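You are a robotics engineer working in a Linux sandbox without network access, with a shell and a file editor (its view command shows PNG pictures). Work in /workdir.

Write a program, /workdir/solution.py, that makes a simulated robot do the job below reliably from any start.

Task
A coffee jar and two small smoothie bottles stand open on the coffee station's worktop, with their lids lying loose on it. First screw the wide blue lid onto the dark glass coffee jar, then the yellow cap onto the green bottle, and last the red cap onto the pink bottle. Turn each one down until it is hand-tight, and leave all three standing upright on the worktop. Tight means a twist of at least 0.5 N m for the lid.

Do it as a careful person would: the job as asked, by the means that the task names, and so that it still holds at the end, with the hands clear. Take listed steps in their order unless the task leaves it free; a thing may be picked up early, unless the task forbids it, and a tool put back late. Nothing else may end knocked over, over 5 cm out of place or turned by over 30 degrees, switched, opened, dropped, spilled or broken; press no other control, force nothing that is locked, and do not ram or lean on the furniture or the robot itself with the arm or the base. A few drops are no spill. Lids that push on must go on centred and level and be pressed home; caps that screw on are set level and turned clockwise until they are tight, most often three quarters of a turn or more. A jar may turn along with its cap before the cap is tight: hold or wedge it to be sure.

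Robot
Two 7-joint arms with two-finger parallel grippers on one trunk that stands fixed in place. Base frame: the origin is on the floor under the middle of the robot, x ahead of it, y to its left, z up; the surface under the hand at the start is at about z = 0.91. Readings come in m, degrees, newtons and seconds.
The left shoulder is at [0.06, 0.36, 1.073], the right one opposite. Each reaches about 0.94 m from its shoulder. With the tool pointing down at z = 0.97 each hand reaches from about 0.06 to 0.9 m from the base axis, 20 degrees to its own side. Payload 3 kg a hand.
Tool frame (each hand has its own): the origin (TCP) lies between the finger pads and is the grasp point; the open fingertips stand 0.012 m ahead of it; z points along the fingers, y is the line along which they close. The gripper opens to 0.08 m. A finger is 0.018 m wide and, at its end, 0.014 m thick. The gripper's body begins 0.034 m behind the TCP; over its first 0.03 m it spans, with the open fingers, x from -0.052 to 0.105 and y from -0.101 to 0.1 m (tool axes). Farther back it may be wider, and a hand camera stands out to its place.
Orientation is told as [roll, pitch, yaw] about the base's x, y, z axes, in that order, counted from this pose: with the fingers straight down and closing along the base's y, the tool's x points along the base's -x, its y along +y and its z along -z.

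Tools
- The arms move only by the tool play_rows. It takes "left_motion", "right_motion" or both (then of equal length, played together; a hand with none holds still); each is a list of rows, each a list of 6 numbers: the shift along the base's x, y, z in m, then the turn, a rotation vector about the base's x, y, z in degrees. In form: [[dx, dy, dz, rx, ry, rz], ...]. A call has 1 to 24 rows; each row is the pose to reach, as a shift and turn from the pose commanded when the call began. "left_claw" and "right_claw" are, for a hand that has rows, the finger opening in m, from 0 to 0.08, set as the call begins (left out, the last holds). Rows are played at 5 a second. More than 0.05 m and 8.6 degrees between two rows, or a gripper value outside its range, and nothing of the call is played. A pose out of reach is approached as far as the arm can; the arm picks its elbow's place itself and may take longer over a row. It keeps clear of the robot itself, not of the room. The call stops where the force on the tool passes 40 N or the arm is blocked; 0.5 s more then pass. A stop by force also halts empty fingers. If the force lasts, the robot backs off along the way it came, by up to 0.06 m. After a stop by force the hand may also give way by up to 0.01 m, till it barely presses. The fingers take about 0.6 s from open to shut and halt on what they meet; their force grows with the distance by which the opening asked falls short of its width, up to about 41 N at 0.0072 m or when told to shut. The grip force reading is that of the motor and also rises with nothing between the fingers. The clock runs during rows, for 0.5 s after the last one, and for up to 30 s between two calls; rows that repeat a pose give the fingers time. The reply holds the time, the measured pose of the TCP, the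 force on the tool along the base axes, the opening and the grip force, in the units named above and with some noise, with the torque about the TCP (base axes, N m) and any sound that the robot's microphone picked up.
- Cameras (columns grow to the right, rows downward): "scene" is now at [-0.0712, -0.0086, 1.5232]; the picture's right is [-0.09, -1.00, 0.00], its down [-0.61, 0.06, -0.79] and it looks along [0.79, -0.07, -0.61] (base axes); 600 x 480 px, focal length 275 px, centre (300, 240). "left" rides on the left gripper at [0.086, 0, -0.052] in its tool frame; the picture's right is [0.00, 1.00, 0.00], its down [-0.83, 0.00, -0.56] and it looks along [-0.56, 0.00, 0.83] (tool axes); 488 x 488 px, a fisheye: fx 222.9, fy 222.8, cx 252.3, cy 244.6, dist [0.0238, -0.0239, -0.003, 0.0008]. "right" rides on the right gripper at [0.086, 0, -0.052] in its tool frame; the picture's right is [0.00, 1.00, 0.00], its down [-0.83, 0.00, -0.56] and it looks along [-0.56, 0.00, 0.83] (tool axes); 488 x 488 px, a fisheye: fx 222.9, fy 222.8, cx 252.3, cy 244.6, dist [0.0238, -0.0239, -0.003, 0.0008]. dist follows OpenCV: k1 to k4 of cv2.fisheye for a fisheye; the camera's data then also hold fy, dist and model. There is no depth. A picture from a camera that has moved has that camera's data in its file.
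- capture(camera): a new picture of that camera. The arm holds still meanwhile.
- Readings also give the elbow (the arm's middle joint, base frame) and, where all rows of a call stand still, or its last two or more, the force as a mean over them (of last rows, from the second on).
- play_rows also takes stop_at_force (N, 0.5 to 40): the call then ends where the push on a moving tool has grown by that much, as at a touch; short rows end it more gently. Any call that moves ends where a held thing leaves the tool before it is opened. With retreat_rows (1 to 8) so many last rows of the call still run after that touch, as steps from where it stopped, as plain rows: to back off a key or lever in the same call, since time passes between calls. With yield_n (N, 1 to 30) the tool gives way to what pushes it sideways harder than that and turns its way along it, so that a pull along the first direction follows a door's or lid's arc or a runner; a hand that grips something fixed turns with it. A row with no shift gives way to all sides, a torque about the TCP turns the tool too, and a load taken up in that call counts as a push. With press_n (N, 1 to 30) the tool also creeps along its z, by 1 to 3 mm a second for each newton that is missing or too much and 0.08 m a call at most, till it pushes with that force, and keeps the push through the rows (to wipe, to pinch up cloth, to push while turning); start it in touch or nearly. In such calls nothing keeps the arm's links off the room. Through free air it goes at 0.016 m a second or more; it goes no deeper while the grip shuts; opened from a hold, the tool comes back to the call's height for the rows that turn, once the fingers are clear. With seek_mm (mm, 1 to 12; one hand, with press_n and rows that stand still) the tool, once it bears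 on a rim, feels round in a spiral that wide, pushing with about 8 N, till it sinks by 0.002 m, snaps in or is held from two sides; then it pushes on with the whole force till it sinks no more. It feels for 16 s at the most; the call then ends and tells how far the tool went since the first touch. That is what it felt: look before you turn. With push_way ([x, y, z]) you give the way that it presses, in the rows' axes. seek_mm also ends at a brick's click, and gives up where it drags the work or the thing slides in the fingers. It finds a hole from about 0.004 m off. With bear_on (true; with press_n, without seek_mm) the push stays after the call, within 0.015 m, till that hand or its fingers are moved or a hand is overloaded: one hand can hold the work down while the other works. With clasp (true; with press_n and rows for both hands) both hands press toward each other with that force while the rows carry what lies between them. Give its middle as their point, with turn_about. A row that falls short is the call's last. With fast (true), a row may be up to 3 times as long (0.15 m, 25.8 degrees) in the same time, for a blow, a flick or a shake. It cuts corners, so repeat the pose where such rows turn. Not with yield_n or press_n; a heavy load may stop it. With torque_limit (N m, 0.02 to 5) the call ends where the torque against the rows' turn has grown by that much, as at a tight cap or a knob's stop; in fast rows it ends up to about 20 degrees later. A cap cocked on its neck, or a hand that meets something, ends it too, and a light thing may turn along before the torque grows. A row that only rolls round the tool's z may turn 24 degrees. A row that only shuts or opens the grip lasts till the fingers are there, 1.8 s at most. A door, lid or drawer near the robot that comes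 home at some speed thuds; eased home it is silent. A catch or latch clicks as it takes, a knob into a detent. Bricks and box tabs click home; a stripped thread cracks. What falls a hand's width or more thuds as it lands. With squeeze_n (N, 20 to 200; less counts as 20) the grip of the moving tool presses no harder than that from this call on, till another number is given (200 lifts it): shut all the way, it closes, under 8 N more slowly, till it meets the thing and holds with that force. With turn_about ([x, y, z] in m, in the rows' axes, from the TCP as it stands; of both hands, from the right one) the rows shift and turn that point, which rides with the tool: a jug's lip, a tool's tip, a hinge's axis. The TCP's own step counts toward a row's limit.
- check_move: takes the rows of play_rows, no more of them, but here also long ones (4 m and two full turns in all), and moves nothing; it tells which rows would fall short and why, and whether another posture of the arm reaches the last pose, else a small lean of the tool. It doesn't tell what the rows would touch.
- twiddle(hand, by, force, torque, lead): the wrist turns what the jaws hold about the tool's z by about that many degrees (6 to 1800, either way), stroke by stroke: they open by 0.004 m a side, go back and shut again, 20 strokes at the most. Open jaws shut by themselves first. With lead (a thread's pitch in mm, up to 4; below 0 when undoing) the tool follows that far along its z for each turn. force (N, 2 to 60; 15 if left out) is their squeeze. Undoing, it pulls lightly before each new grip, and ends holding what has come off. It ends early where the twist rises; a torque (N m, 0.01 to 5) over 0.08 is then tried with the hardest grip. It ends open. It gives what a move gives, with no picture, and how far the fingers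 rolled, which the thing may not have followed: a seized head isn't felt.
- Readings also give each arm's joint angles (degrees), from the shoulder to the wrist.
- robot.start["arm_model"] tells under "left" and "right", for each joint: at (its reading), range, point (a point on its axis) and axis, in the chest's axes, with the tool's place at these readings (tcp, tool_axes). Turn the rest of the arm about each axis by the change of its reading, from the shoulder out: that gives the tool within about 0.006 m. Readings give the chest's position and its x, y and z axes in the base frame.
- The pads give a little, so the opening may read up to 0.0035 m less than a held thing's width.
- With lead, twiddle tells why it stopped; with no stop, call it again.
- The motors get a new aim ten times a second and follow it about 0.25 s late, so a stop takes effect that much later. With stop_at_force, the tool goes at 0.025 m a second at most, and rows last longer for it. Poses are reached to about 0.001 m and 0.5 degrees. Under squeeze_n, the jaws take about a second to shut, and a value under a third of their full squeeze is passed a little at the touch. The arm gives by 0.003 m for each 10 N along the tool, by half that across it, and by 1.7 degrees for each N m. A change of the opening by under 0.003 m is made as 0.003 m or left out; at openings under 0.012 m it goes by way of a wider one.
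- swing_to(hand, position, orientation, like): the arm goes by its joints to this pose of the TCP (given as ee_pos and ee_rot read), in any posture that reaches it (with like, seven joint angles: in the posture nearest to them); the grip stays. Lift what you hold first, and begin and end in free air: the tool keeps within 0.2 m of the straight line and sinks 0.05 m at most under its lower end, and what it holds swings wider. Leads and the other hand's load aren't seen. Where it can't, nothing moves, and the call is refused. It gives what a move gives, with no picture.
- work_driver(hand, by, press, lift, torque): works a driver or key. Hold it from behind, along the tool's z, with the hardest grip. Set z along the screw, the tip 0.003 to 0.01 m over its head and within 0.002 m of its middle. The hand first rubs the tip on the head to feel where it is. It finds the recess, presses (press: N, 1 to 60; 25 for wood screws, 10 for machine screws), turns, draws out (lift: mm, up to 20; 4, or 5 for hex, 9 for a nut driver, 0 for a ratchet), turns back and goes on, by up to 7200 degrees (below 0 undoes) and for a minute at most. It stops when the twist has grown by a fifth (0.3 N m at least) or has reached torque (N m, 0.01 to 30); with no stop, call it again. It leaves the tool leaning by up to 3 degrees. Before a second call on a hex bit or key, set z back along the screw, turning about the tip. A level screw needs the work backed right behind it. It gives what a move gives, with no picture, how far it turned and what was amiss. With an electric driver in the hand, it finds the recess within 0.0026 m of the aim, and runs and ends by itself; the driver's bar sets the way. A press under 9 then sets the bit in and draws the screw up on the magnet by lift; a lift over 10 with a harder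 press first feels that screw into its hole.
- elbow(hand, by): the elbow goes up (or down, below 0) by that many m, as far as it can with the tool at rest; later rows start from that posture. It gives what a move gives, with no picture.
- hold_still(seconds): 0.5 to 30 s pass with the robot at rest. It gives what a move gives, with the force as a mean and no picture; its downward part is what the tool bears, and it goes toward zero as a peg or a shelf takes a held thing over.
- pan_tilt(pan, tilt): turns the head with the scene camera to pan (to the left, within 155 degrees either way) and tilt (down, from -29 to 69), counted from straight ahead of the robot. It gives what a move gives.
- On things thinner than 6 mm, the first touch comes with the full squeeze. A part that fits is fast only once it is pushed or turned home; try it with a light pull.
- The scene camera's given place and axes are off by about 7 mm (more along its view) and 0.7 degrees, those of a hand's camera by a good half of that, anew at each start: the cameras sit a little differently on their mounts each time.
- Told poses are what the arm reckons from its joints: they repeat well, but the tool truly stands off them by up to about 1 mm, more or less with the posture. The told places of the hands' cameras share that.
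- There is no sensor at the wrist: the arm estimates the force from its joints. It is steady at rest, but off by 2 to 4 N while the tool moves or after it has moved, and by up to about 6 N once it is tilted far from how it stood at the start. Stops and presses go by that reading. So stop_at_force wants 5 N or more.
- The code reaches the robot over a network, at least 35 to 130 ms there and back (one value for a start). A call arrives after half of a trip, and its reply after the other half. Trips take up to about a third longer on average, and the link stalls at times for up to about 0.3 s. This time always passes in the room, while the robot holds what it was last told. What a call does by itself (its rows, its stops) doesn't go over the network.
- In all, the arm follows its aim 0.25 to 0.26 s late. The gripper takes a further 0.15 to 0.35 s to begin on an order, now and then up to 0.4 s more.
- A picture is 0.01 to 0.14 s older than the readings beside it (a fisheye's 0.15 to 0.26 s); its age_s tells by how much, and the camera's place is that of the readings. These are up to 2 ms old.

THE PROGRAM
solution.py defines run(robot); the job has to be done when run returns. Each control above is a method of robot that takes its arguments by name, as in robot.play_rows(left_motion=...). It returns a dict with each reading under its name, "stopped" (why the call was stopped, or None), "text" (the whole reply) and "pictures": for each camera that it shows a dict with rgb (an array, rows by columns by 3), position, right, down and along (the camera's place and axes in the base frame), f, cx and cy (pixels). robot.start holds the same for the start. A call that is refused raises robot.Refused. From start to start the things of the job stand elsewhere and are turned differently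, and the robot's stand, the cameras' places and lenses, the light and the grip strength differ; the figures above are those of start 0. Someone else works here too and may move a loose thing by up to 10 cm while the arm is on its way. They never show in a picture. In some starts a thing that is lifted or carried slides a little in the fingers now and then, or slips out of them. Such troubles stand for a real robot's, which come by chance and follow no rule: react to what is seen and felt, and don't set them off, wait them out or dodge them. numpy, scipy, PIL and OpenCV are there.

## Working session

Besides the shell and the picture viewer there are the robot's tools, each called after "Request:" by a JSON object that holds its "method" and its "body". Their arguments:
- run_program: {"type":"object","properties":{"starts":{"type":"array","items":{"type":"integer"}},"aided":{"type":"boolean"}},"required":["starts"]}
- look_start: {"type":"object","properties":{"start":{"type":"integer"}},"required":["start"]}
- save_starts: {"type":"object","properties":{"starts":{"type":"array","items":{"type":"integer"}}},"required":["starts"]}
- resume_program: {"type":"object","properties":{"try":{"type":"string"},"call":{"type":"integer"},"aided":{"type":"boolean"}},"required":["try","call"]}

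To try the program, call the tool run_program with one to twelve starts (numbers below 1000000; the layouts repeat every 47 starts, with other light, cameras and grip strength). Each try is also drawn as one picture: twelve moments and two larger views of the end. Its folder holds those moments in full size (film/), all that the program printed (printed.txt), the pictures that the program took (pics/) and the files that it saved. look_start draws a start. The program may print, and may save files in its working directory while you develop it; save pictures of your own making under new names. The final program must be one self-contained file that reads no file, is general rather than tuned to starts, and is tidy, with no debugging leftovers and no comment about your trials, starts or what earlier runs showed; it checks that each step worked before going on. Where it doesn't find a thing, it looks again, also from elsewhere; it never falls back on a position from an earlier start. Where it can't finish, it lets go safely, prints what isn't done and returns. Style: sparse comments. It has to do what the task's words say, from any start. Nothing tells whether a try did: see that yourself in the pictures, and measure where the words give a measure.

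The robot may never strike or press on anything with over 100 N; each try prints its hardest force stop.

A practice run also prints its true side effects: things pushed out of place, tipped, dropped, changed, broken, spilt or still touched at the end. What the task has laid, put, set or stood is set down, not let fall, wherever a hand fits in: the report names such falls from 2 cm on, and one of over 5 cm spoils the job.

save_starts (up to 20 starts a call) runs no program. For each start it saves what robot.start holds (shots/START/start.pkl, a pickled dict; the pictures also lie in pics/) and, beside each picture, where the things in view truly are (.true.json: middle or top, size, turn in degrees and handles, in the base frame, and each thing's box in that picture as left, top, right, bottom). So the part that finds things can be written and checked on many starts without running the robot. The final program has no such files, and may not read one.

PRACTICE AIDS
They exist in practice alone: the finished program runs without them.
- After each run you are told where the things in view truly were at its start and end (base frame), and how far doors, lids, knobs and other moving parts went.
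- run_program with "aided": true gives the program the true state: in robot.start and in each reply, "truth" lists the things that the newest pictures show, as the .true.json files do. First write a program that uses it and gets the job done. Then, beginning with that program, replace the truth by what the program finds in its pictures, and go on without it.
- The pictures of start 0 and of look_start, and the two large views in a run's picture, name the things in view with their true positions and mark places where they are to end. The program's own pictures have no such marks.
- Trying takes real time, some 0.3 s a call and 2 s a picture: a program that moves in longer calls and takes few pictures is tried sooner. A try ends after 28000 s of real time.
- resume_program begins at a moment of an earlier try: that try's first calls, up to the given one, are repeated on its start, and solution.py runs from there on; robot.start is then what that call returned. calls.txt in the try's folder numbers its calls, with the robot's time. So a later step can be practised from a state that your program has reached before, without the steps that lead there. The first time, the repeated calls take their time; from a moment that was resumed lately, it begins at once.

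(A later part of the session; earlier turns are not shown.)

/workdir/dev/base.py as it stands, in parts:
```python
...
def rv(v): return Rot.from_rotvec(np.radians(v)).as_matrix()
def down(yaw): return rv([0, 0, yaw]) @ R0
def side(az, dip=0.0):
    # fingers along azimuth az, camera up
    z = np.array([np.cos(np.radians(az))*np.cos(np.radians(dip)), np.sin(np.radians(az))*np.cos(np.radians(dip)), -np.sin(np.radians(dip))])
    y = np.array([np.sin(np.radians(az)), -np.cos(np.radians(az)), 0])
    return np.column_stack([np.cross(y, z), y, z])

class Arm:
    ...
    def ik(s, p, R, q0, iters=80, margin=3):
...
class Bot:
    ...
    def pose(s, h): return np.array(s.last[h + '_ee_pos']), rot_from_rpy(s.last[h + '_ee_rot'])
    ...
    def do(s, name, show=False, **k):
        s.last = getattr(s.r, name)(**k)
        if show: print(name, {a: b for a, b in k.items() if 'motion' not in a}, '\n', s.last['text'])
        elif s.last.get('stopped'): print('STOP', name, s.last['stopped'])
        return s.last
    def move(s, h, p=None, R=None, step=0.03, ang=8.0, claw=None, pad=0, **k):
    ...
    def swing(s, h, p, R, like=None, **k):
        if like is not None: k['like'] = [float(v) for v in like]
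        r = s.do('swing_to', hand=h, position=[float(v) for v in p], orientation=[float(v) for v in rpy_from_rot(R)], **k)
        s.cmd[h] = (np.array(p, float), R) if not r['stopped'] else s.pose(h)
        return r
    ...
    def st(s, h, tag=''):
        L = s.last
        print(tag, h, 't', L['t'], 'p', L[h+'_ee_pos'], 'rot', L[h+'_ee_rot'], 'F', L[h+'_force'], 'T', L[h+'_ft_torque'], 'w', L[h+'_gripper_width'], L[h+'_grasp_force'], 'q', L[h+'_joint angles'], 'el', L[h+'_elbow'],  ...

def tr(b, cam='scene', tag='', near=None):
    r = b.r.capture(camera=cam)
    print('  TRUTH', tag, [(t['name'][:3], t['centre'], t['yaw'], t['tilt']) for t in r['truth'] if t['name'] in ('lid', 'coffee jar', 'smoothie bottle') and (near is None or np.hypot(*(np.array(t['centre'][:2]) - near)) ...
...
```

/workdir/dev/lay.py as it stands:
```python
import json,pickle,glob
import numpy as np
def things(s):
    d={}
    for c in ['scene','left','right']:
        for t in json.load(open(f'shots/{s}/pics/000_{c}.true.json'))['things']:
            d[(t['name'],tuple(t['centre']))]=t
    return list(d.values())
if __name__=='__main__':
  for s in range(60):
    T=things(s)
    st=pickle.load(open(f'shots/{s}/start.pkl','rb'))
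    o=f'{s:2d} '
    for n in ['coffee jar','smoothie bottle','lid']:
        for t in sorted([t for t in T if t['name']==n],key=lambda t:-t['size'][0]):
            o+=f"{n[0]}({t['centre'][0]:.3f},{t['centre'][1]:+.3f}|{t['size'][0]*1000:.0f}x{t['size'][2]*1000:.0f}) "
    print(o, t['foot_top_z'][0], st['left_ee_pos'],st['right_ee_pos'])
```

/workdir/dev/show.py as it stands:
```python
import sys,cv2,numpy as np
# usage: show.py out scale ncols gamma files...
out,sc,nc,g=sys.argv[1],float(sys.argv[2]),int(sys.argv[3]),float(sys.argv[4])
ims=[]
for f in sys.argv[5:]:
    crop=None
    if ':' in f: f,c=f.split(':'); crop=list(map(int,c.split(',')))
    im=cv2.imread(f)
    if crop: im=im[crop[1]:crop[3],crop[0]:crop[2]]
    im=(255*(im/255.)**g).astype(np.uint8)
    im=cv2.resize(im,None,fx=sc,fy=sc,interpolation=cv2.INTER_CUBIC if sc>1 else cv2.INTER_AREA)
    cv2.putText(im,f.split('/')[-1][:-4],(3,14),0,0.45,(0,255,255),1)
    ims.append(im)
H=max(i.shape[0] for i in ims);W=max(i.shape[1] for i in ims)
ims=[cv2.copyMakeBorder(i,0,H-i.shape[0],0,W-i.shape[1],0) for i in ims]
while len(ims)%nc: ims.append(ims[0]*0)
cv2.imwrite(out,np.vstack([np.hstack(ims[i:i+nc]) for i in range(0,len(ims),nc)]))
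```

```bash
cd /workdir; cut -c1-200 $(ls -d runs/* | tail -1)/printed.txt | grep -v "^STOP" | head -110
```

```text
floor r t 5.4 p [0.5859, -0.0383, 1.0299] rot [-5.5, -1.2, 59.3] F [-0.5, -3.3, 0.3] T [0.24, -0.14, 0.1] w 0.0799 0.0 STOP []
 r t 7.7 p [0.5896, -0.0382, 1.0202] rot [-12.2, -2.1, 59.7] F [0.0, -1.0, 0.1] T [0.16, 0.0, -0.01] w 0.0799 0.0 STOP []
grip r t 10.3 p [0.5886, -0.0376, 1.0214] rot [-11.0, -2.1, 59.8] F [-0.4, -0.9, 1.4] T [0.3, 0.07, -0.11] w 0.0 33.4  []
 r t 11.9 p [0.5786, -0.0393, 1.1516] rot [-11.0, -2.2, 59.8] F [-1.1, -0.3, -0.3] T [0.13, -0.2, -0.09] w 0.0 33.1  []
  TRUTH  []
 l t 18.0 p [0.4495, 0.0546, 1.0199] rot [-172.3, 90.0, 7.6] F [-0.4, -1.8, 1.1] T [-0.29, 0.18, 0.01] w 0.0799 0.1  []
lowest 0.56 l t 22.1 p [0.5602, 0.0553, 0.9301] rot [150.4, 90.0, -29.6] F [-0.3, -1.2, 1.2] T [-0.31, 0.03, 0.0] w 0.0799 0.0  []
lowest 0.59 l t 25.6 p [0.5899, 0.0552, 0.9622] rot [133.1, 90.0, -47.0] F [0.3, -0.1, 2.6] T [-0.34, 0.34, -0.05] w 0.0799 0.1 STOP []
 l t 30.3 p [0.6498, 0.076, 0.9719] rot [156.8, 90.0, -23.2] F [-0.8, -1.2, 2.6] T [-0.45, 0.22, -0.01] w 0.0799 0.0  []
grip l t 32.1 p [0.6497, 0.076, 0.9721] rot [164.7, 90.0, -15.3] F [-0.9, -1.0, 2.8] T [-0.48, 0.27, -0.02] w 0.0522 43.4  []
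  TRUTH  [('cof', [0.681, -0.106, 0.991], 92.0, 0), ('smo', [0.652, 0.076, 0.984], -131.0, 0), ('smo', [0.677, 0.213, 0.984], -107.0, 0), ('lid', [0.58, 0.15, 0.917], 90.0, 0), ('lid', [0.58, -0.04, 0
 r t 37.0 p [0.6568, 0.0766, 1.0813] rot [1.3, -0.1, 0.2] F [-0.7, -0.8, 0.7] T [0.21, -0.18, 0.01] w 0.0 33.5  []
touch (0.006, 0) r t 39.1 p [0.6571, 0.0768, 1.0703] rot [1.2, -0.2, 0.2] F [-1.4, -0.6, 1.4] T [0.07, -0.24, 0.08] w 0.0 33.3 STOP []
 l t 39.1 p [0.6496, 0.076, 0.9721] rot [158.1, 90.0, -21.9] F [-0.6, -1.2, 2.7] T [-0.38, 0.22, 0.01] w 0.0522 42.8 STOP []
  TRUTH  [('smo', [0.652, 0.076, 0.984], -131.0, 0)]
 r t 41.5 p [0.6561, 0.0754, 1.0799] rot [1.3, -0.1, 0.2] F [1.0, -0.9, -1.1] T [0.39, 0.08, -0.05] w 0.0 33.2  []
touch (0.004, 0) r t 43.4 p [0.656, 0.0759, 1.0708] rot [1.2, -0.1, 0.2] F [-1.7, -0.7, 1.9] T [0.04, -0.08, 0.09] w 0.0 32.7 STOP []
 l t 43.4 p [0.6496, 0.0759, 0.9721] rot [164.8, 90.0, -15.2] F [-0.3, -1.5, 2.7] T [-0.51, 0.26, 0.02] w 0.0522 43.7 STOP []
  TRUTH  [('smo', [0.652, 0.076, 0.984], -131.0, 0)]
 r t 45.8 p [0.6523, 0.0797, 1.0798] rot [1.3, -0.1, 0.2] F [-0.1, -2.2, -2.0] T [0.37, -0.21, -0.08] w 0.0 32.6  []
touch (0, 0.004) r t 47.7 p [0.6524, 0.08, 1.0699] rot [1.3, -0.1, 0.2] F [-0.3, -0.9, 0.8] T [0.0, -0.1, 0.02] w 0.0 32.8 STOP []
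 l t 47.7 p [0.6496, 0.0759, 0.9721] rot [163.8, 90.0, -16.2] F [-0.7, -1.3, 2.8] T [-0.45, 0.25, 0.03] w 0.0522 43.2 STOP []
  TRUTH  [('smo', [0.652, 0.076, 0.984], -131.0, 0)]
 r t 50.1 p [0.6547, 0.0757, 1.0801] rot [1.3, -0.1, 0.2] F [1.5, -1.3, 0.9] T [0.17, 0.24, -0.04] w 0.0 32.9  []
touch (0.003, 0) r t 52.1 p [0.6545, 0.0757, 1.0706] rot [1.2, -0.1, 0.2] F [-1.4, -0.9, 1.3] T [0.16, -0.08, -0.1] w 0.0 33.3 STOP []
 l t 52.1 p [0.6496, 0.0759, 0.9721] rot [166.7, 90.0, -13.4] F [-0.5, -1.0, 2.8] T [-0.41, 0.31, -0.05] w 0.0522 43.0 STOP []
  TRUTH  [('smo', [0.652, 0.076, 0.984], -131.0, 0)]
 r t 54.6 p [0.6522, 0.0792, 1.0798] rot [1.3, -0.1, 0.2] F [0.5, -1.8, 1.7] T [0.28, -0.09, -0.24] w 0.0 32.8  []
touch (0, 0.003) r t 56.5 p [0.6522, 0.0791, 1.0701] rot [1.3, -0.1, 0.2] F [-0.8, 0.9, 2.0] T [-0.08, -0.2, 0.01] w 0.0 32.8 STOP []
 l t 56.5 p [0.6496, 0.076, 0.9721] rot [157.1, 90.0, -22.9] F [-0.8, -0.9, 3.0] T [-0.39, 0.28, -0.01] w 0.0522 43.7 STOP []
  TRUTH  [('smo', [0.652, 0.076, 0.984], -131.0, 0)]
 r t 59.0 p [0.654, 0.0763, 1.0798] rot [1.3, -0.1, 0.2] F [-0.1, 0.8, -1.3] T [-0.22, 0.1, -0.11] w 0.0 32.5  []
touch (0.002, 0) r t 60.9 p [0.6539, 0.0764, 1.0706] rot [1.2, -0.1, 0.2] F [-1.4, -1.3, 0.5] T [0.21, -0.21, 0.05] w 0.0 32.1 STOP []
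 l t 60.9 p [0.6496, 0.0759, 0.9721] rot [166.1, 90.0, -13.9] F [-0.9, -0.9, 2.9] T [-0.4, 0.32, -0.02] w 0.0522 43.5 STOP []
  TRUTH  [('smo', [0.652, 0.076, 0.984], -131.0, 0)]
 r t 63.3 p [0.6518, 0.0739, 1.0799] rot [1.3, -0.1, 0.2] F [-0.5, 0.4, 0.4] T [0.15, -0.09, -0.05] w 0.0 33.1  []
touch (0, -0.002) r t 65.2 p [0.6517, 0.0738, 1.0703] rot [1.2, -0.1, 0.2] F [0.2, -1.5, 1.7] T [0.13, -0.02, 0.06] w 0.0 32.9 STOP []
 l t 65.2 p [0.6496, 0.076, 0.9721] rot [159.9, 90.0, -20.1] F [-0.8, -1.1, 2.9] T [-0.36, 0.28, 0.01] w 0.0522 43.4 STOP []
  TRUTH  [('smo', [0.652, 0.076, 0.984], -131.0, 0)]
 r t 67.8 p [0.6523, 0.0759, 1.0801] rot [1.3, -0.1, 0.2] F [-0.7, -1.0, -0.8] T [0.4, -0.13, -0.1] w 0.0 32.7  []
touch (0, 0) r t 69.7 p [0.6523, 0.076, 1.0705] rot [1.2, -0.1, 0.2] F [-0.8, -1.0, 2.2] T [0.21, -0.28, 0.16] w 0.0 32.9 STOP []
 l t 69.7 p [0.6496, 0.076, 0.9721] rot [165.9, 90.0, -14.1] F [-0.9, -1.0, 2.8] T [-0.39, 0.31, 0.02] w 0.0522 44.0 STOP []
  TRUTH  [('smo', [0.652, 0.076, 0.984], -131.0, 0)]
regrip r t 75.1 p [0.6525, 0.0756, 1.0704] rot [0.2, -0.1, 45.0] F [-1.0, -0.3, -0.2] T [-0.01, -0.13, -0.09] w 0.0 32.5  []
turn [0.6532, 0.0757, 1.0704] 34.7 [2.9, -0.1, 6.7] -0.09 0.0 | left [-1.3, -0.7, 3.8] 0.04 None stops so far: 2, the hardest at 63 N
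turn [0.6523, 0.076, 1.0706] 24.9 [2.8, -0.3, 2.3] 0.04 0.0 | left [-1.5, -2.1, 2.5] 0.07 None stops so far: 2, the hardest at 63 N
turn [0.6525, 0.0768, 1.0704] 15.3 [0.1, 0.4, 4.2] -0.06 0.0 | left [-1.3, -3.0, 2.3] 0.03 None stops so far: 2, the hardest at 63 N
turn [0.6522, 0.0765, 1.0703] 5.2 [2.4, 0.7, 4.4] -0.1 0.0 | left [-1.5, -3.0, 2.2] -0.02 None stops so far: 2, the hardest at 63 N
turn [0.6528, 0.0756, 1.0704] -5.2 [3.7, 0.5, 4.5] -0.17 0.0 | left [-2.6, -1.9, 2.4] 0.02 None stops so far: 2, the hardest at 63 N
turn [0.6527, 0.076, 1.0703] -14.9 [1.5, -0.6, -0.4] -0.02 0.0 | left [-2.4, -2.2, 2.6] 0.05 None stops so far: 2, the hardest at 63 N
turn [0.6531, 0.0763, 1.0706] -24.7 [1.9, 0.9, 6.2] 0.02 0.0 | left [-2.5, -2.4, 2.2] -0.06 None stops so far: 2, the hardest at 63 N
turn [0.6524, 0.0768, 1.0702] -35.1 [2.4, 0.8, 2.0] 0.06 0.0 | left [-1.9, -2.1, 2.4] 0.0 None stops so far: 2, the hardest at 63 N
turn [0.6526, 0.0766, 1.0701] -44.9 [1.6, 0.9, 5.3] 0.0 0.0 | left [-1.5, -3.1, 2.3] -0.09 None stops so far: 2, the hardest at 63 N
  TRUTH  [('smo', [0.651, 0.076, 0.984], -132.0, 0)]
regrip r t 91.0 p [0.6526, 0.0758, 1.0672] rot [-0.2, 0.0, 44.9] F [-0.2, 0.6, 1.1] T [0.33, 0.07, -0.13] w 0.0342 44.6  []
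turn [0.6526, 0.0764, 1.0672] 35.4 [-1.6, -1.4, 3.8] 0.28 0.0338 | left [0.3, -1.7, 2.1] -0.35 None stops so far: 2, the hardest at 63 N
turn [0.6526, 0.0761, 1.067] 26.4 [-0.1, -1.1, 5.7] 0.86 0.0317 | left [0.9, -2.4, 2.0] -0.84 None stops so far: 2, the hardest at 63 N
turn [0.6531, 0.0766, 1.0669] 15.5 [1.8, 2.1, 3.3] 0.38 0.0324 | left [-2.0, -1.9, 2.0] -0.46 None stops so far: 2, the hardest at 63 N
turn [0.6523, 0.0763, 1.0667] 5.4 [0.3, -0.2, 3.7] 0.39 0.032 | left [-1.0, -1.8, 1.1] -0.45 None stops so far: 2, the hardest at 63 N
turn [0.6523, 0.0757, 1.0665] -3.4 [-0.9, -1.2, 2.8] 0.94 0.0324 | left [-0.1, -1.4, 0.3] -0.94 None stops so far: 2, the hardest at 63 N
turn [0.6522, 0.0755, 1.0662] -13.8 [-1.3, 0.0, 2.7] 0.62 0.0346 | left [-1.3, 0.2, 0.3] -0.7 None stops so far: 2, the hardest at 63 N
turn [0.6522, 0.0762, 1.066] -24.3 [2.8, 0.7, 3.1] 0.35 0.0335 | left [0.9, -2.6, 0.5] -0.45 None stops so far: 2, the hardest at 63 N
turn [0.6517, 0.0765, 1.0658] -33.3 [-0.7, -2.5, 4.8] 1.03 0.0331 | left [0.8, -1.5, 0.5] -1.01 None stops so far: 2, the hardest at 63 N
turn [0.6523, 0.0765, 1.0656] -43.6 [-1.4, -1.5, 0.2] 0.58 0.0346 | left [1.4, -1.3, 0.3] -0.76 None stops so far: 2, the hardest at 63 N
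  TRUTH  [('smo', [0.652, 0.076, 0.984], -137.0, 0)]
regrip r t 106.8 p [0.6526, 0.0762, 1.0654] rot [-0.1, 0.1, 45.0] F [-1.7, 0.5, 0.9] T [-0.1, -0.31, -0.05] w 0.0335 44.3  []
turn [0.6528, 0.0763, 1.0652] 35.6 [-0.1, 0.1, 2.1] 0.44 0.0335 | left [-0.6, -0.5, 0.6] -0.49 None stops so far: 2, the hardest at 63 N
turn [0.6531, 0.0764, 1.065] 26.1 [-0.2, -1.0, 4.6] 0.57 0.0317 | left [0.0, -2.0, 0.2] -0.73 None stops so far: 2, the hardest at 63 N
turn [0.6529, 0.0762, 1.0648] 16.1 [-1.0, 0.5, 3.9] 0.62 0.0328 | left [-0.4, -1.0, 0.8] -0.8 None stops so far: 2, the hardest at 63 N
turn [0.6529, 0.0766, 1.0645] 5.8 [2.3, 0.6, 3.6] 0.27 0.0324 | left [-1.1, -0.5, 1.1] -0.52 None stops so far: 2, the hardest at 63 N
turn [0.6528, 0.0762, 1.0644] -3.4 [-0.4, -2.9, 4.0] 0.7 0.0317 | left [-0.7, -0.7, 0.9] -0.99 None stops so far: 2, the hardest at 63 N
turn [0.6531, 0.0759, 1.0644] -13.9 [1.0, -0.8, 1.6] 0.5 0.0335 | left [-2.5, 0.4, 0.2] -0.8 None stops so far: 2, the hardest at 63 N
turn [0.6528, 0.076, 1.0643] -24.7 [1.5, -3.6, 5.8] 0.13 0.0324 | left [-0.9, 0.4, 0.1] -0.41 None stops so far: 2, the hardest at 63 N
turn [0.6523, 0.0762, 1.0644] -33.5 [-0.1, -3.1, 4.6] 1.0 0.0331 | left [-0.7, 1.8, 0.5] -1.05 None stops so far: 2, the hardest at 63 N
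turn [0.6522, 0.0757, 1.0643] -44.0 [1.1, -1.9, 4.9] 0.71 0.0346 | left [-0.8, -0.2, 0.3] -0.78 None stops so far: 2, the hardest at 63 N
  TRUTH  [('smo', [0.652, 0.076, 0.984], -137.0, 0)]
regrip r t 123.8 p [0.6522, 0.0763, 1.0627] rot [-0.2, 0.2, 44.0] F [-0.1, -1.7, 0.6] T [0.07, -0.08, 0.05] w 0.0335 44.0  []
turn [0.6524, 0.0763, 1.0625] 34.6 [1.3, -0.6, 3.4] 0.38 0.0335 | left [-1.2, -0.4, 1.7] -0.51 None stops so far: 2, the hardest at 63 N
turn [0.6528, 0.0763, 1.0621] 25.1 [0.5, -1.4, 3.5] 0.63 0.032 | left [-2.4, -1.5, 2.0] -0.93 None stops so far: 2, the hardest at 63 N
turn [0.6523, 0.0767, 1.0619] 15.2 [-0.2, 1.2, 6.1] 0.65 0.0328 | left [-1.1, 0.4, 2.2] -0.78 None stops so far: 2, the hardest at 63 N
turn [0.6523, 0.0761, 1.0616] 4.5 [-0.5, -0.9, 3.7] 0.26 0.0324 | left [-1.0, 0.4, 2.5] -0.48 None stops so far: 2, the hardest at 63 N
turn [0.6527, 0.0758, 1.0614] -4.5 [-0.5, -2.4, 3.4] 0.78 0.032 | left [-0.6, 0.3, 2.2] -1.04 None stops so far: 2, the hardest at 63 N
turn [0.6528, 0.0757, 1.0613] -14.9 [-1.3, -0.9, 1.8] 0.58 0.0328 | left [-1.2, -0.1, 1.4] -0.83 None stops so far: 2, the hardest at 63 N
turn [0.6533, 0.0753, 1.0613] -25.5 [1.9, -2.1, 3.2] 0.2 0.0328 | left [-1.6, -0.6, 1.4] -0.46 None stops so far: 2, the hardest at 63 N
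turn [0.6524, 0.0761, 1.061] -34.3 [-1.9, -1.9, 5.1] 0.93 0.0335 | left [-0.2, 1.1, 1.4] -1.19 None stops so far: 2, the hardest at 63 N
turn [0.6521, 0.0761, 1.0608] -44.9 [-0.6, -0.3, 3.5] 0.6 0.0346 | left [-0.3, 1.1, 1.5] -0.88 None stops so far: 2, the hardest at 63 N
  TRUTH  [('smo', [0.652, 0.076, 0.984], -137.0, 0)]
regrip r t 139.1 p [0.6525, 0.0759, 1.0611] rot [-0.1, 0.2, 45.0] F [-2.3, -0.9, 1.4] T [0.1, -0.14, -0.1] w 0.0335 44.1  []
turn [0.6523, 0.0767, 1.0609] 35.4 [-1.0, 0.1, 2.2] 0.35 0.0331 | left [-0.9, 0.4, 1.5] -0.54 None stops so far: 2, the hardest at 63 N
turn [0.6525, 0.0763, 1.0607] 26.3 [0.2, -0.8, 1.5] 0.81 0.032 | left [-1.7, -0.5, 1.1] -1.0 None stops so far: 2, the hardest at 63 N
turn [0.6522, 0.0765, 1.0604] 16.1 [0.8, 0.1, 4.2] 0.64 0.0328 | left [-1.5, 0.0, 0.6] -0.85 None stops so far: 2, the hardest at 63 N
turn [0.652, 0.0763, 1.0601] 5.9 [0.5, -3.4, 3.3] 0.44 0.0328 | left [-1.8, -0.1, 1.0] -0.42 None stops so far: 2, the hardest at 63 N
turn [0.652, 0.0763, 1.0599] -3.4 [0.4, -1.7, 2.9] 1.0 0.032 | left [-2.1, 0.2, 0.7] -0.98 None stops so far: 2, the hardest at 63 N
turn [0.6523, 0.0763, 1.0595] -13.7 [1.2, 0.4, 5.9] 0.65 0.0328 | left [-1.7, -0.3, 0.5] -0.76 None stops so far: 2, the hardest at 63 N
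turn [0.6523, 0.076, 1.0597] -24.2 [1.1, -0.9, 3.3] 0.32 0.0331 | left [-0.9, -0.8, 0.8] -0.49 None stops so far: 2, the hardest at 63 N
turn [0.6525, 0.0762, 1.0592] -33.3 [-0.8, -1.8, 4.5] 1.03 0.0335 | left [-0.5, 0.1, 1.3] -1.07 None stops so far: 2, the hardest at 63 N
turn [0.6521, 0.0763, 1.059] -43.6 [0.6, -0.1, 2.8] 0.62 0.0346 | left [-0.1, -0.3, 1.1] -0.82 None stops so far: 2, the hardest at 63 N
  TRUTH  [('smo', [0.652, 0.076, 0.984], -137.0, 0)]
regrip r t 155.3 p [0.6525, 0.0767, 1.0586] rot [0.0, 0.0, 45.0] F [-2.8, -0.8, 1.7] T [0.25, -0.31, -0.02] w 0.0335 43.9  []
turn [0.6523, 0.0764, 1.0584] 35.4 [-1.3, -1.2, 4.8] 0.39 0.0335 | left [-0.1, 0.2, 1.7] -0.55 None stops so far: 2, the hardest at 63 N
turn [0.6519, 0.0761, 1.0585] 26.6 [-0.6, -0.4, 1.1] 0.82 0.032 | left [0.0, 0.3, 1.5] -1.12 None stops so far: 2, the hardest at 63 N
turn [0.6528, 0.0764, 1.0583] 16.1 [1.0, 0.5, 6.8] 0.58 0.0328 | left [-1.7, -0.6, 1.2] -0.97 None stops so far: 2, the hardest at 63 N
turn [0.6528, 0.0765, 1.0586] 5.6 [-1.4, -1.8, 1.6] 0.22 0.0328 | left [-0.9, -0.2, 1.8] -0.58 None stops so far: 2, the hardest at 63 N
turn [0.6517, 0.0764, 1.0583] -3.2 [-2.0, -2.9, 6.0] 1.01 0.0328 | left [0.1, 0.2, 1.6] -1.17 None stops so far: 2, the hardest at 63 N
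turn [0.6527, 0.076, 1.0583] -13.9 [0.4, -1.1, 4.6] 0.64 0.0342 | left [-1.9, -0.1, 1.4] -0.85 None stops so far: 2, the hardest at 63 N
turn [0.6523, 0.0763, 1.0584] -24.3 [-2.0, 0.2, 3.4] 0.59 0.0328 | left [-1.0, -0.8, 0.1] -0.56 None stops so far: 2, the hardest at 63 N
turn [0.6528, 0.0758, 1.0584] -33.2 [0.9, -2.2, 5.7] 1.05 0.0331 | left [-0.8, -0.2, -0.5] -1.21 None stops so far: 2, the hardest at 63 N
turn [0.6526, 0.0764, 1.0585] -44.0 [1.1, -0.5, 4.0] 0.82 0.0346 | left [-1.0, 1.5, 0.6] -0.95 None stops so far: 2, the hardest at 63 N
  TRUTH  [('smo', [0.653, 0.076, 0.984], -136.0, 0)]
regrip r t 170.1 p [0.6523, 0.0762, 1.0584] rot [-0.3, 0.0, 44.9] F [1.7, -0.6, -1.3] T [-0.19, -0.05, -0.2] w 0.0342 44.1  []
```

```bash
cd /workdir
cat > dev/e4.py <<'E'

def run(robot):
    b = Bot(robot)
    J = np.array([0.62, 0.05]); L = np.array([0.63, -0.04]); Z = 0.91
    A = Arm(robot.start, 'left')
    az = 0; u = np.array([1.0, 0])
    b.move('right', np.r_[L, 1.15], down(90))
    b.move('right', np.r_[L, Z + 0.03], step=0.005, stop_at_force=6)
    if b.last['stopped']: return
    b.move('right', np.r_[L, Z + 0.005], step=0.003, stop_at_force=6); b.st('right', 'floor')
    b.move('right', np.r_[L, Z + 0.014], step=0.005, pad=2); b.st('right')
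    b.move('right', claw=0.0, pad=3); b.st('right', 'grip')
    b.move('right', np.r_[L, 1.15]); b.st('right')
    b.move('right', np.r_[L + [0.0, -0.2], 1.2], down(0))
    tr(b, 'right', near=L + [0, -0.2])
    p = np.r_[0.45, 0.05, 1.02]
    q = A.ik(p, side(az), [20, 20, 20, 120, -130, 60, 0])
    r = b.swing('left', p, side(az), like=q)
    b.move('left', np.r_[J - 0.06*u, Z + 0.062])
    b.move('left', np.r_[J - 0.002*u, Z + 0.062], step=0.01, stop_at_force=8); b.st('left')
    b.move('left', claw=0.0, pad=3); b.st('left', 'grip')
    tr(b, 'left', near=J)
    b.move('right', np.r_[J, 1.15], down(0))
    for off in [(0.006, 0), (0.004, 0), (0, 0.004), (0.003, 0), (0, 0.003), (0.002, 0), (0, -0.002), (0, 0)]:
        b.move('right', np.r_[J + off, Z + 0.148 + 0.022], pad=3)
        b.move('right', np.r_[J + off, Z + 0.14], step=0.003, stop_at_force=7); b.st('right', 'touch %s' % (off,))
        tr(b, 'left', near=J)
        if off != (0, 0): b.move('right', np.r_[J + off, Z + 0.148 + 0.022])
    b.move('right', claw=0.055, pad=3)
    b.move('right', None, down(45), ang=20)
    b.move('right', claw=0.0, pad=3); b.st('right', 'regrip')
    for k in range(6):
        T = []
        for i in range(9):
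            b.move('right', None, rv([0, 0, -10]) @ b.cmd['right'][1], ang=5, press_n=4); 
            L_ = b.last; T.append((L_['right_ee_pos'][2], L_['right_ft_torque'][2], L_['left_ft_torque'][2]))
            if 'head pan' not in L_['text'].split('\n')[-1] : print(L_['text'].split('\n')[-1][:100])
        print(T)
        tr(b, 'left', near=J)
        if max(abs(t[2]) for t in T) > 1.0: break
        z = b.pose('right')[0]
        b.move('right', claw=0.055, pad=3)
        b.cmd['right'] = b.pose('right')
        b.move('right', z, down(45), ang=20)
        b.move('right', claw=0.0, pad=3); b.st('right', 'regrip')
    b.move('right', claw=0.08, pad=3)
    b.move('right', np.r_[J, 1.15])
    b.move('left', claw=0.08, pad=3)
    b.move('left', np.r_[J - 0.1*u, Z + 0.062])
    tr(b, 'left', near=J)
E
cat dev/base.py dev/e4.py > solution.py
```

```text
(no output)
```

Request:
{"method": "run_program", "body": {"starts": [25], "aided": true}}

```text
start 25: the program ran to its end; ended at 152 s after 116 calls; force stops 0; side effects: none; picture: runs/008_start25/film.png
truly, at the start (base frame, m): coffee jar middle [0.803, -0.128, 0.991], turned 57.0 degrees; smoothie bottle middle [0.62, 0.05, 0.984], turned 28.0 degrees; smoothie bottle middle [0.725, 0.199, 0.984], turned 65.0 degrees; lid middle [0.64, -0.17, 0.923], turned 90.0 degrees; lid middle [0.63, 0.15, 0.917], turned 90.0 degrees; pod coffee brewer lid middle [0.915, 0.295, 1.156], turned to -0.0 degrees (shut 0.0, open 100.0); lid middle [0.63, -0.04, 0.917], turned 90.0 degrees; slice of bread middle [0.675, 0.361, 0.923]; side plate middle [0.675, 0.36, 0.92], turned 90.0 degrees; sugar bowl lid middle [0.835, 0.075, 0.986], turned 90.0 degrees; sugar bowl middle [0.835, 0.075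, 0.942], turned 90.0 degrees; coffee pod middle [0.69, 0.48, 0.928], turned -90.0 degrees; kettle switch middle [0.889, -0.117, 0.948], turned to 0.0 degrees (shut 0.0, open 14.0); pod coffee brewer brew button middle [1.016, 0.255, 1.147], slid to -0.0 (shut 0.0, open 0.003); kettle lid middle [0.987, -0.065, 1.125], turned to -0.0 degrees (shut 0.0, open 82.0); coffee pod middle [0.67, 0.54, 0.928], turned -90.0 degrees
truly, at the end (base frame, m): coffee jar middle [0.803, -0.128, 0.991], turned 57.0 degrees; smoothie bottle middle [0.621, 0.05, 0.984], turned 6.0 degrees; smoothie bottle middle [0.725, 0.199, 0.984], turned 65.0 degrees; lid middle [0.621, 0.05, 1.054], turned 68.0 degrees; lid middle [0.63, 0.15, 0.917], turned 90.0 degrees; lid middle [0.64, -0.17, 0.923], turned 90.0 degrees; sugar bowl lid middle [0.835, 0.075, 0.986], turned 90.0 degrees; sugar bowl middle [0.835, 0.075, 0.942], turned 90.0 degrees; slice of bread middle [0.675, 0.361, 0.923]; side plate middle [0.675, 0.36, 0.92], turned 90.0 degrees; kettle switch middle [0.889, -0.117, 0.948], turned to 0.0 degrees (shut 0.0, open 14.0); kettle lid middle [0.987, -0.065, 1.125], turned to -0.0 degrees (shut 0.0, open 82.0); pod coffee brewer lid middle [0.915, 0.295, 1.156], turned to -0.0 degrees (shut 0.0, open 100.0); top coffee station drawer middle [0.812, 0.28, 0.787], slid to 0.0 (shut 0.0, open 0.475); kettle middle [0.986, -0.093, 1.024], turned -90.0 degrees; kettle base middle [0.986, -0.062, 0.921], turned -90.0 degrees
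truly, parts that move: pod coffee brewer lid turns from 0 (shut) to 100 (open) degrees: -0 at the start, -0 to -0 on the way, -0 at the end; kettle switch turns from 0 (shut) to 14 (open) degrees: 0 at the start, 0 to 0 on the way, 0 at the end; pod coffee brewer brew button slides from 0 (shut) to 3 (open) mm: -0 at the start, -0 to -0 on the way, -0 at the end; kettle lid turns from 0 (shut) to 82 (open) degrees: -0 at the start, -0 to -0 on the way, -0 at the end; top coffee station drawer slides from 0 (shut) to 475 (open) mm: 0 at the start, 0 to 0 on the way, 0 at the end
h as was asked; the commanded pose now lies on the row's line, as far along as the tool got
touch (0, 0) r t 68.7 p [0.6197, 0.0498, 1.0733] rot [0.1, -0.1, 0.1] F [1.7, -0.4, -0.3] T [0.08, -0.03, -0.02] w 0.0394 33.5 STOP []
  TRUTH  [('smo', [0.62, 0.05, 0.984], 28.0, 0), ('lid', [0.622, 0.049, 1.065], 0.0, 0)]
regrip r t 73.4 p [0.6199, 0.0502, 1.0729] rot [0.0, -0.1, 45.3] F [-0.1, -3.4, 0.8] T [0.41, 0.17, 0.19] w 0.0394 36.9  []
[(1.0726, 0.05, -0.02), (1.0724, 0.09, -0.05), (1.0723, 0.14, 0.0), (1.0722, 0.03, -0.04), (1.0721, 0.06, 0.08), (1.0724, 0.02, 0.09), (1.0722, 0.17, 0.06), (1.0721, -0.02, 0.07), (1.072, 0.01, 0.08)]
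  TRUTH  [('smo', [0.62, 0.05, 0.984], 28.0, 0), ('lid', [0.62, 0.049, 1.056], -90.0, 1)]
regrip r t 89.2 p [0.6198, 0.0498, 1.0691] rot [0.3, 0.2, 44.9] F [-0.8, 0.7, 0.1] T [0.34, 0.04, 0.22] w 0.0394 37.5  []
[(1.069, -0.16, 0.1), (1.0688, 0.04, 0.1), (1.0689, 0.08, 0.02), (1.0688, 0.03, 0.03), (1.0686, -0.02, 0.08), (1.0685, 0.02, 0.11), (1.0684, 0.17, 0.04), (1.0682, 0.12, 0.03), (1.068, 0.07, 0.12)]
  TRUTH  [('smo', [0.62, 0.05, 0.984], 28.0, 0), ('lid', [0.621, 0.049, 1.055], -180.0, 0)]
regrip r t 104.0 p [0.6194, 0.0493, 1.0657] rot [0.3, -0.1, 44.9] F [-0.5, 2.0, 1.0] T [0.09, 0.28, 0.19] w 0.0394 36.8  []
[(1.0656, -0.02, 0.02), (1.0655, 0.04, -0.13), (1.0653, 0.08, -0.16), (1.0652, 0.11, -0.09), (1.0651, 0.11, -0.17), (1.0649, 0.24, 0.01), (1.0647, 0.26, -0.22), (1.0645, 0.49, -0.45), (1.0643, 0.61, -0.58)]
  TRUTH  [('smo', [0.62, 0.05, 0.984], 27.0, 1), ('lid', [0.621, 0.049, 1.054], 91.0, 1)]
regrip r t 119.9 p [0.6194, 0.0491, 1.062] rot [0.3, -0.1, 43.8] F [-0.4, 3.4, -0.6] T [-0.13, -0.08, -0.03] w 0.0394 37.6  []
[(1.0621, 0.89, -0.82), (1.0622, 0.43, -0.39), (1.0622, 0.82, -0.96), (1.0622, 0.82, -0.71), (1.0622, 1.07, -0.86), (1.0622, 0.76, -0.75), (1.0621, 0.65, -0.63), (1.0621, 0.94, -0.87), (1.0621, 0.87, -0.67)]
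  TRUTH  [('smo', [0.623, 0.049, 0.984], 11.0, 1), ('lid', [0.623, 0.048, 1.054], 72.0, 1)]
regrip r t 135.3 p [0.6199, 0.0477, 1.0589] rot [-0.2, 0.3, 42.5] F [1.7, 0.8, -1.1] T [0.17, 0.19, 0.11] w 0.0398 36.7  []
[(1.059, 0.92, -0.92), (1.0594, 0.82, -0.84), (1.0594, 1.21, -1.15), (1.059, 0.83, -0.87), (1.0584, 0.76, -0.61), (1.0582, 0.97, -1.02), (1.0581, 0.81, -0.73), (1.0579, 0.81, -0.85), (1.0575, 1.02, -0.97)]
  TRUTH  [('smo', [0.621, 0.049, 0.984], 4.0, 0), ('lid', [0.621, 0.048, 1.054], 65.0, 0)]
  TRUTH  [('smo', [0.621, 0.05, 0.984], 6.0, 0), ('lid', [0.621, 0.05, 1.054], 68.0, 0)]
```

```bash
cd /workdir; cut -c1-260 $(ls -d runs/* | tail -1)/printed.txt | grep -v "^STOP" | head -32
```

```text
floor r t 15.1 p [0.6307, -0.0401, 0.9227] rot [0.0, 0.0, 89.7] F [0.5, -1.4, -1.5] T [0.38, -0.1, 0.02] w 0.08 0.0 STOP []
 r t 16.3 p [0.6296, -0.04, 0.9237] rot [0.0, 0.0, 89.7] F [1.0, -2.0, -3.2] T [0.19, -0.09, -0.03] w 0.08 0.0  []
grip r t 18.5 p [0.6296, -0.0399, 0.9236] rot [0.0, 0.0, 90.1] F [0.6, -2.6, -2.2] T [0.43, 0.01, -0.12] w 0.0394 32.6  []
 r t 20.7 p [0.6295, -0.0401, 1.1495] rot [0.0, 0.1, 90.2] F [0.5, -1.3, -0.2] T [-0.04, -0.09, 0.17] w 0.0394 33.1  []
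  TRUTH  [('lid', [0.631, -0.241, 1.194], 1.0, 0)]
 l t 32.1 p [0.6179, 0.0499, 0.9718] rot [-43.1, 90.0, 136.8] F [-3.0, 2.8, 1.6] T [-0.06, -0.15, -0.09] w 0.08 0.0  []
grip l t 33.9 p [0.618, 0.0501, 0.9717] rot [68.8, 90.0, -111.4] F [-3.3, 3.2, 2.4] T [-0.02, -0.19, -0.1] w 0.0534 36.8  []
  TRUTH  [('smo', [0.62, 0.05, 0.984], 28.0, 0)]
touch (0.006, 0) r t 40.3 p [0.625, 0.0496, 1.0715] rot [0.1, -0.1, 0.1] F [0.7, -0.2, -0.6] T [0.21, -0.08, 0.13] w 0.0394 33.0 STOP []
  TRUTH  [('smo', [0.62, 0.05, 0.984], 28.0, 0), ('lid', [0.627, 0.049, 1.066], 0.0, 0)]
touch (0.004, 0) r t 44.5 p [0.6241, 0.0508, 1.0716] rot [0.1, -0.1, 0.1] F [1.0, -0.4, -0.9] T [0.16, 0.01, 0.17] w 0.0394 32.8 STOP []
  TRUTH  [('smo', [0.62, 0.05, 0.984], 28.0, 0), ('lid', [0.626, 0.05, 1.066], 0.0, 0)]
touch (0, 0.004) r t 48.5 p [0.62, 0.0537, 1.0717] rot [0.0, -0.1, 0.1] F [1.7, -1.2, 2.4] T [0.35, 0.2, 0.09] w 0.0394 33.0 STOP []
  TRUTH  [('smo', [0.62, 0.05, 0.984], 28.0, 0), ('lid', [0.622, 0.053, 1.065], 0.0, 0)]
touch (0.003, 0) r t 52.6 p [0.6236, 0.0498, 1.0714] rot [0.1, -0.1, 0.1] F [0.0, -0.5, -0.2] T [0.0, -0.03, -0.08] w 0.0394 33.0 STOP []
  TRUTH  [('smo', [0.62, 0.05, 0.984], 28.0, 0), ('lid', [0.625, 0.049, 1.065], 0.0, 0)]
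touch (0, 0.003) r t 56.6 p [0.6194, 0.0527, 1.0717] rot [0.0, -0.1, 0.1] F [0.8, -0.4, 3.5] T [0.04, 0.08, 0.05] w 0.0394 33.8 STOP []
  TRUTH  [('smo', [0.62, 0.05, 0.984], 28.0, 0), ('lid', [0.622, 0.052, 1.065], 0.0, 0)]
touch (0.002, 0) r t 60.6 p [0.6219, 0.0501, 1.0732] rot [0.1, -0.1, 0.1] F [-0.1, -0.1, -0.1] T [0.01, 0.0, 0.19] w 0.0394 33.1 STOP []
  TRUTH  [('smo', [0.62, 0.05, 0.984], 28.0, 0), ('lid', [0.624, 0.049, 1.065], 0.0, 0)]
touch (0, -0.002) r t 64.6 p [0.6205, 0.0486, 1.0731] rot [0.1, -0.1, 0.1] F [0.2, -1.0, 0.5] T [0.2, -0.04, 0.01] w 0.0394 33.1 STOP []
  TRUTH  [('smo', [0.62, 0.05, 0.984], 28.0, 0), ('lid', [0.622, 0.048, 1.066], 0.0, 0)]
touch (0, 0) r t 68.7 p [0.6197, 0.0498, 1.0733] rot [0.1, -0.1, 0.1] F [1.7, -0.4, -0.3] T [0.08, -0.03, -0.02] w 0.0394 33.5 STOP []
  TRUTH  [('smo', [0.62, 0.05, 0.984], 28.0, 0), ('lid', [0.622, 0.049, 1.065], 0.0, 0)]
regrip r t 73.4 p [0.6199, 0.0502, 1.0729] rot [0.0, -0.1, 45.3] F [-0.1, -3.4, 0.8] T [0.41, 0.17, 0.19] w 0.0394 36.9  []
[(1.0726, 0.05, -0.02), (1.0724, 0.09, -0.05), (1.0723, 0.14, 0.0), (1.0722, 0.03, -0.04), (1.0721, 0.06, 0.08), (1.0724, 0.02, 0.09), (1.0722, 0.17, 0.06), (1.0721, -0.02, 0.07), (1.072, 0.01, 0.08)]
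  TRUTH  [('smo', [0.62, 0.05, 0.984], 28.0, 0), ('lid', [0.62, 0.049, 1.056], -90.0, 1)]
regrip r t 89.2 p [0.6198, 0.0498, 1.0691] rot [0.3, 0.2, 44.9] F [-0.8, 0.7, 0.1] T [0.34, 0.04, 0.22] w 0.0394 37.5  []
[(1.069, -0.16, 0.1), (1.0688, 0.04, 0.1), (1.0689, 0.08, 0.02), (1.0688, 0.03, 0.03), (1.0686, -0.02, 0.08), (1.0685, 0.02, 0.11), (1.0684, 0.17, 0.04), (1.0682, 0.12, 0.03), (1.068, 0.07, 0.12)]
  TRUTH  [('smo', [0.62, 0.05, 0.984], 28.0, 0), ('lid', [0.621, 0.049, 1.055], -180.0, 0)]
regrip r t 104.0 p [0.6194, 0.0493, 1.0657] rot [0.3, -0.1, 44.9] F [-0.5, 2.0, 1.0] T [0.09, 0.28, 0.19] w 0.0394 36.8  []
[(1.0656, -0.02, 0.02), (1.0655, 0.04, -0.13), (1.0653, 0.08, -0.16), (1.0652, 0.11, -0.09), (1.0651, 0.11, -0.17), (1.0649, 0.24, 0.01), (1.0647, 0.26, -0.22), (1.0645, 0.49, -0.45), (1.0643, 0.61, -0.58)]
```

```bash
cd /workdir
cat > dev/e5.py <<'E'

def extra(b):
    known = ('t:', 'left_', 'right_', 'chest', 'head pan', 'right joints', 'left joints')
    return [l for l in b.last['text'].split('\n') if not l.startswith(known)]
def run(robot):
    b = Bot(robot); Z = 0.91
    jar = abs([t for t in robot.start['truth'] if t['name'] == 'coffee jar'][0]['centre'][0] - 0.681) < 0.002
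    if jar: J = np.array([0.681, -0.106]); L = np.array([0.59, -0.17]); yaw = 35; gz = 0.018; top = 0.163; back = 0.007
    else: J = np.array([0.62, 0.05]); L = np.array([0.63, -0.04]); yaw = 90; gz = 0.0135; top = 0.148; back = 0.002
    A = Arm(robot.start, 'left')
    az = 0; u = np.array([1.0, 0])
    b.move('right', np.r_[L, 1.15], down(yaw))
    b.move('right', np.r_[L, Z + 0.03], step=0.015)
    b.move('right', np.r_[L, Z + gz], step=0.005, pad=2)
    b.move('right', claw=0.0, pad=3); b.st('right', 'grip')
    b.move('right', np.r_[L, 1.15])
    b.move('right', np.r_[L + [0.0, -0.15], 1.2], down(0))
    p = np.r_[0.45, J[1], 1.02]
    q = A.ik(p, side(az), [20, 20, 20, 120, -130, 60, 0])
    r = b.swing('left', p, side(az), like=q)
    b.move('left', np.r_[J - 0.06*u, Z + 0.062])
    b.move('left', np.r_[J - back*u, Z + 0.062], step=0.01, stop_at_force=8)
    b.move('left', claw=0.0, pad=3); b.st('left', 'grip')
    b.move('right', np.r_[J, 1.15], down(0))
    for off in [(0.003, 0), (-0.004, 0), (0, 0.004), (0.003, -0.004), (0, 0)]:
        b.cmd['right'] = b.pose('right')
        b.move('right', np.r_[J + off, Z + top + gz + 0.006], pad=2)
        b.move('right', np.r_[J + off, Z + top - 0.01], step=0.003, stop_at_force=6); b.st('right', 'touch %s' % (off,))
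        tr(b, 'left', near=J)
        b.do('play_rows', right_motion=[[0]*6]*4, press_n=8, seek_mm=6); b.st('right', 'seek'); print('     ', extra(b))
        tr(b, 'left', near=J)
        b.cmd['right'] = b.pose('right')
        if off != (0, 0): b.move('right', b.pose('right')[0] + [0, 0, 0.028], step=0.01)
    for k in range(2):
        z = b.pose('right')[0]
        b.move('right', claw=0.08, pad=3); b.st('right', 'open')
        b.cmd['right'] = b.pose('right')
        b.move('right', z, down(45), ang=20); b.st('right', 'back')
        b.move('right', claw=0.0, pad=3); b.st('right', 'regrip')
        b.move('right', None, down(-45), ang=8, press_n=4, torque_limit=0.6); b.st('right', 'turn'); print('     ', extra(b))
    b.move('right', claw=0.08, pad=3)
    b.move('right', None, down(0), ang=20)
    b.do('twiddle', hand='right', by=360, force=30, torque=0.7, lead=4); b.st('right', 'twiddle'); print('     ', extra(b))
    tr(b, 'left', near=J)
E
cat dev/base.py dev/e5.py > solution.py
```

```text
(no output)
```

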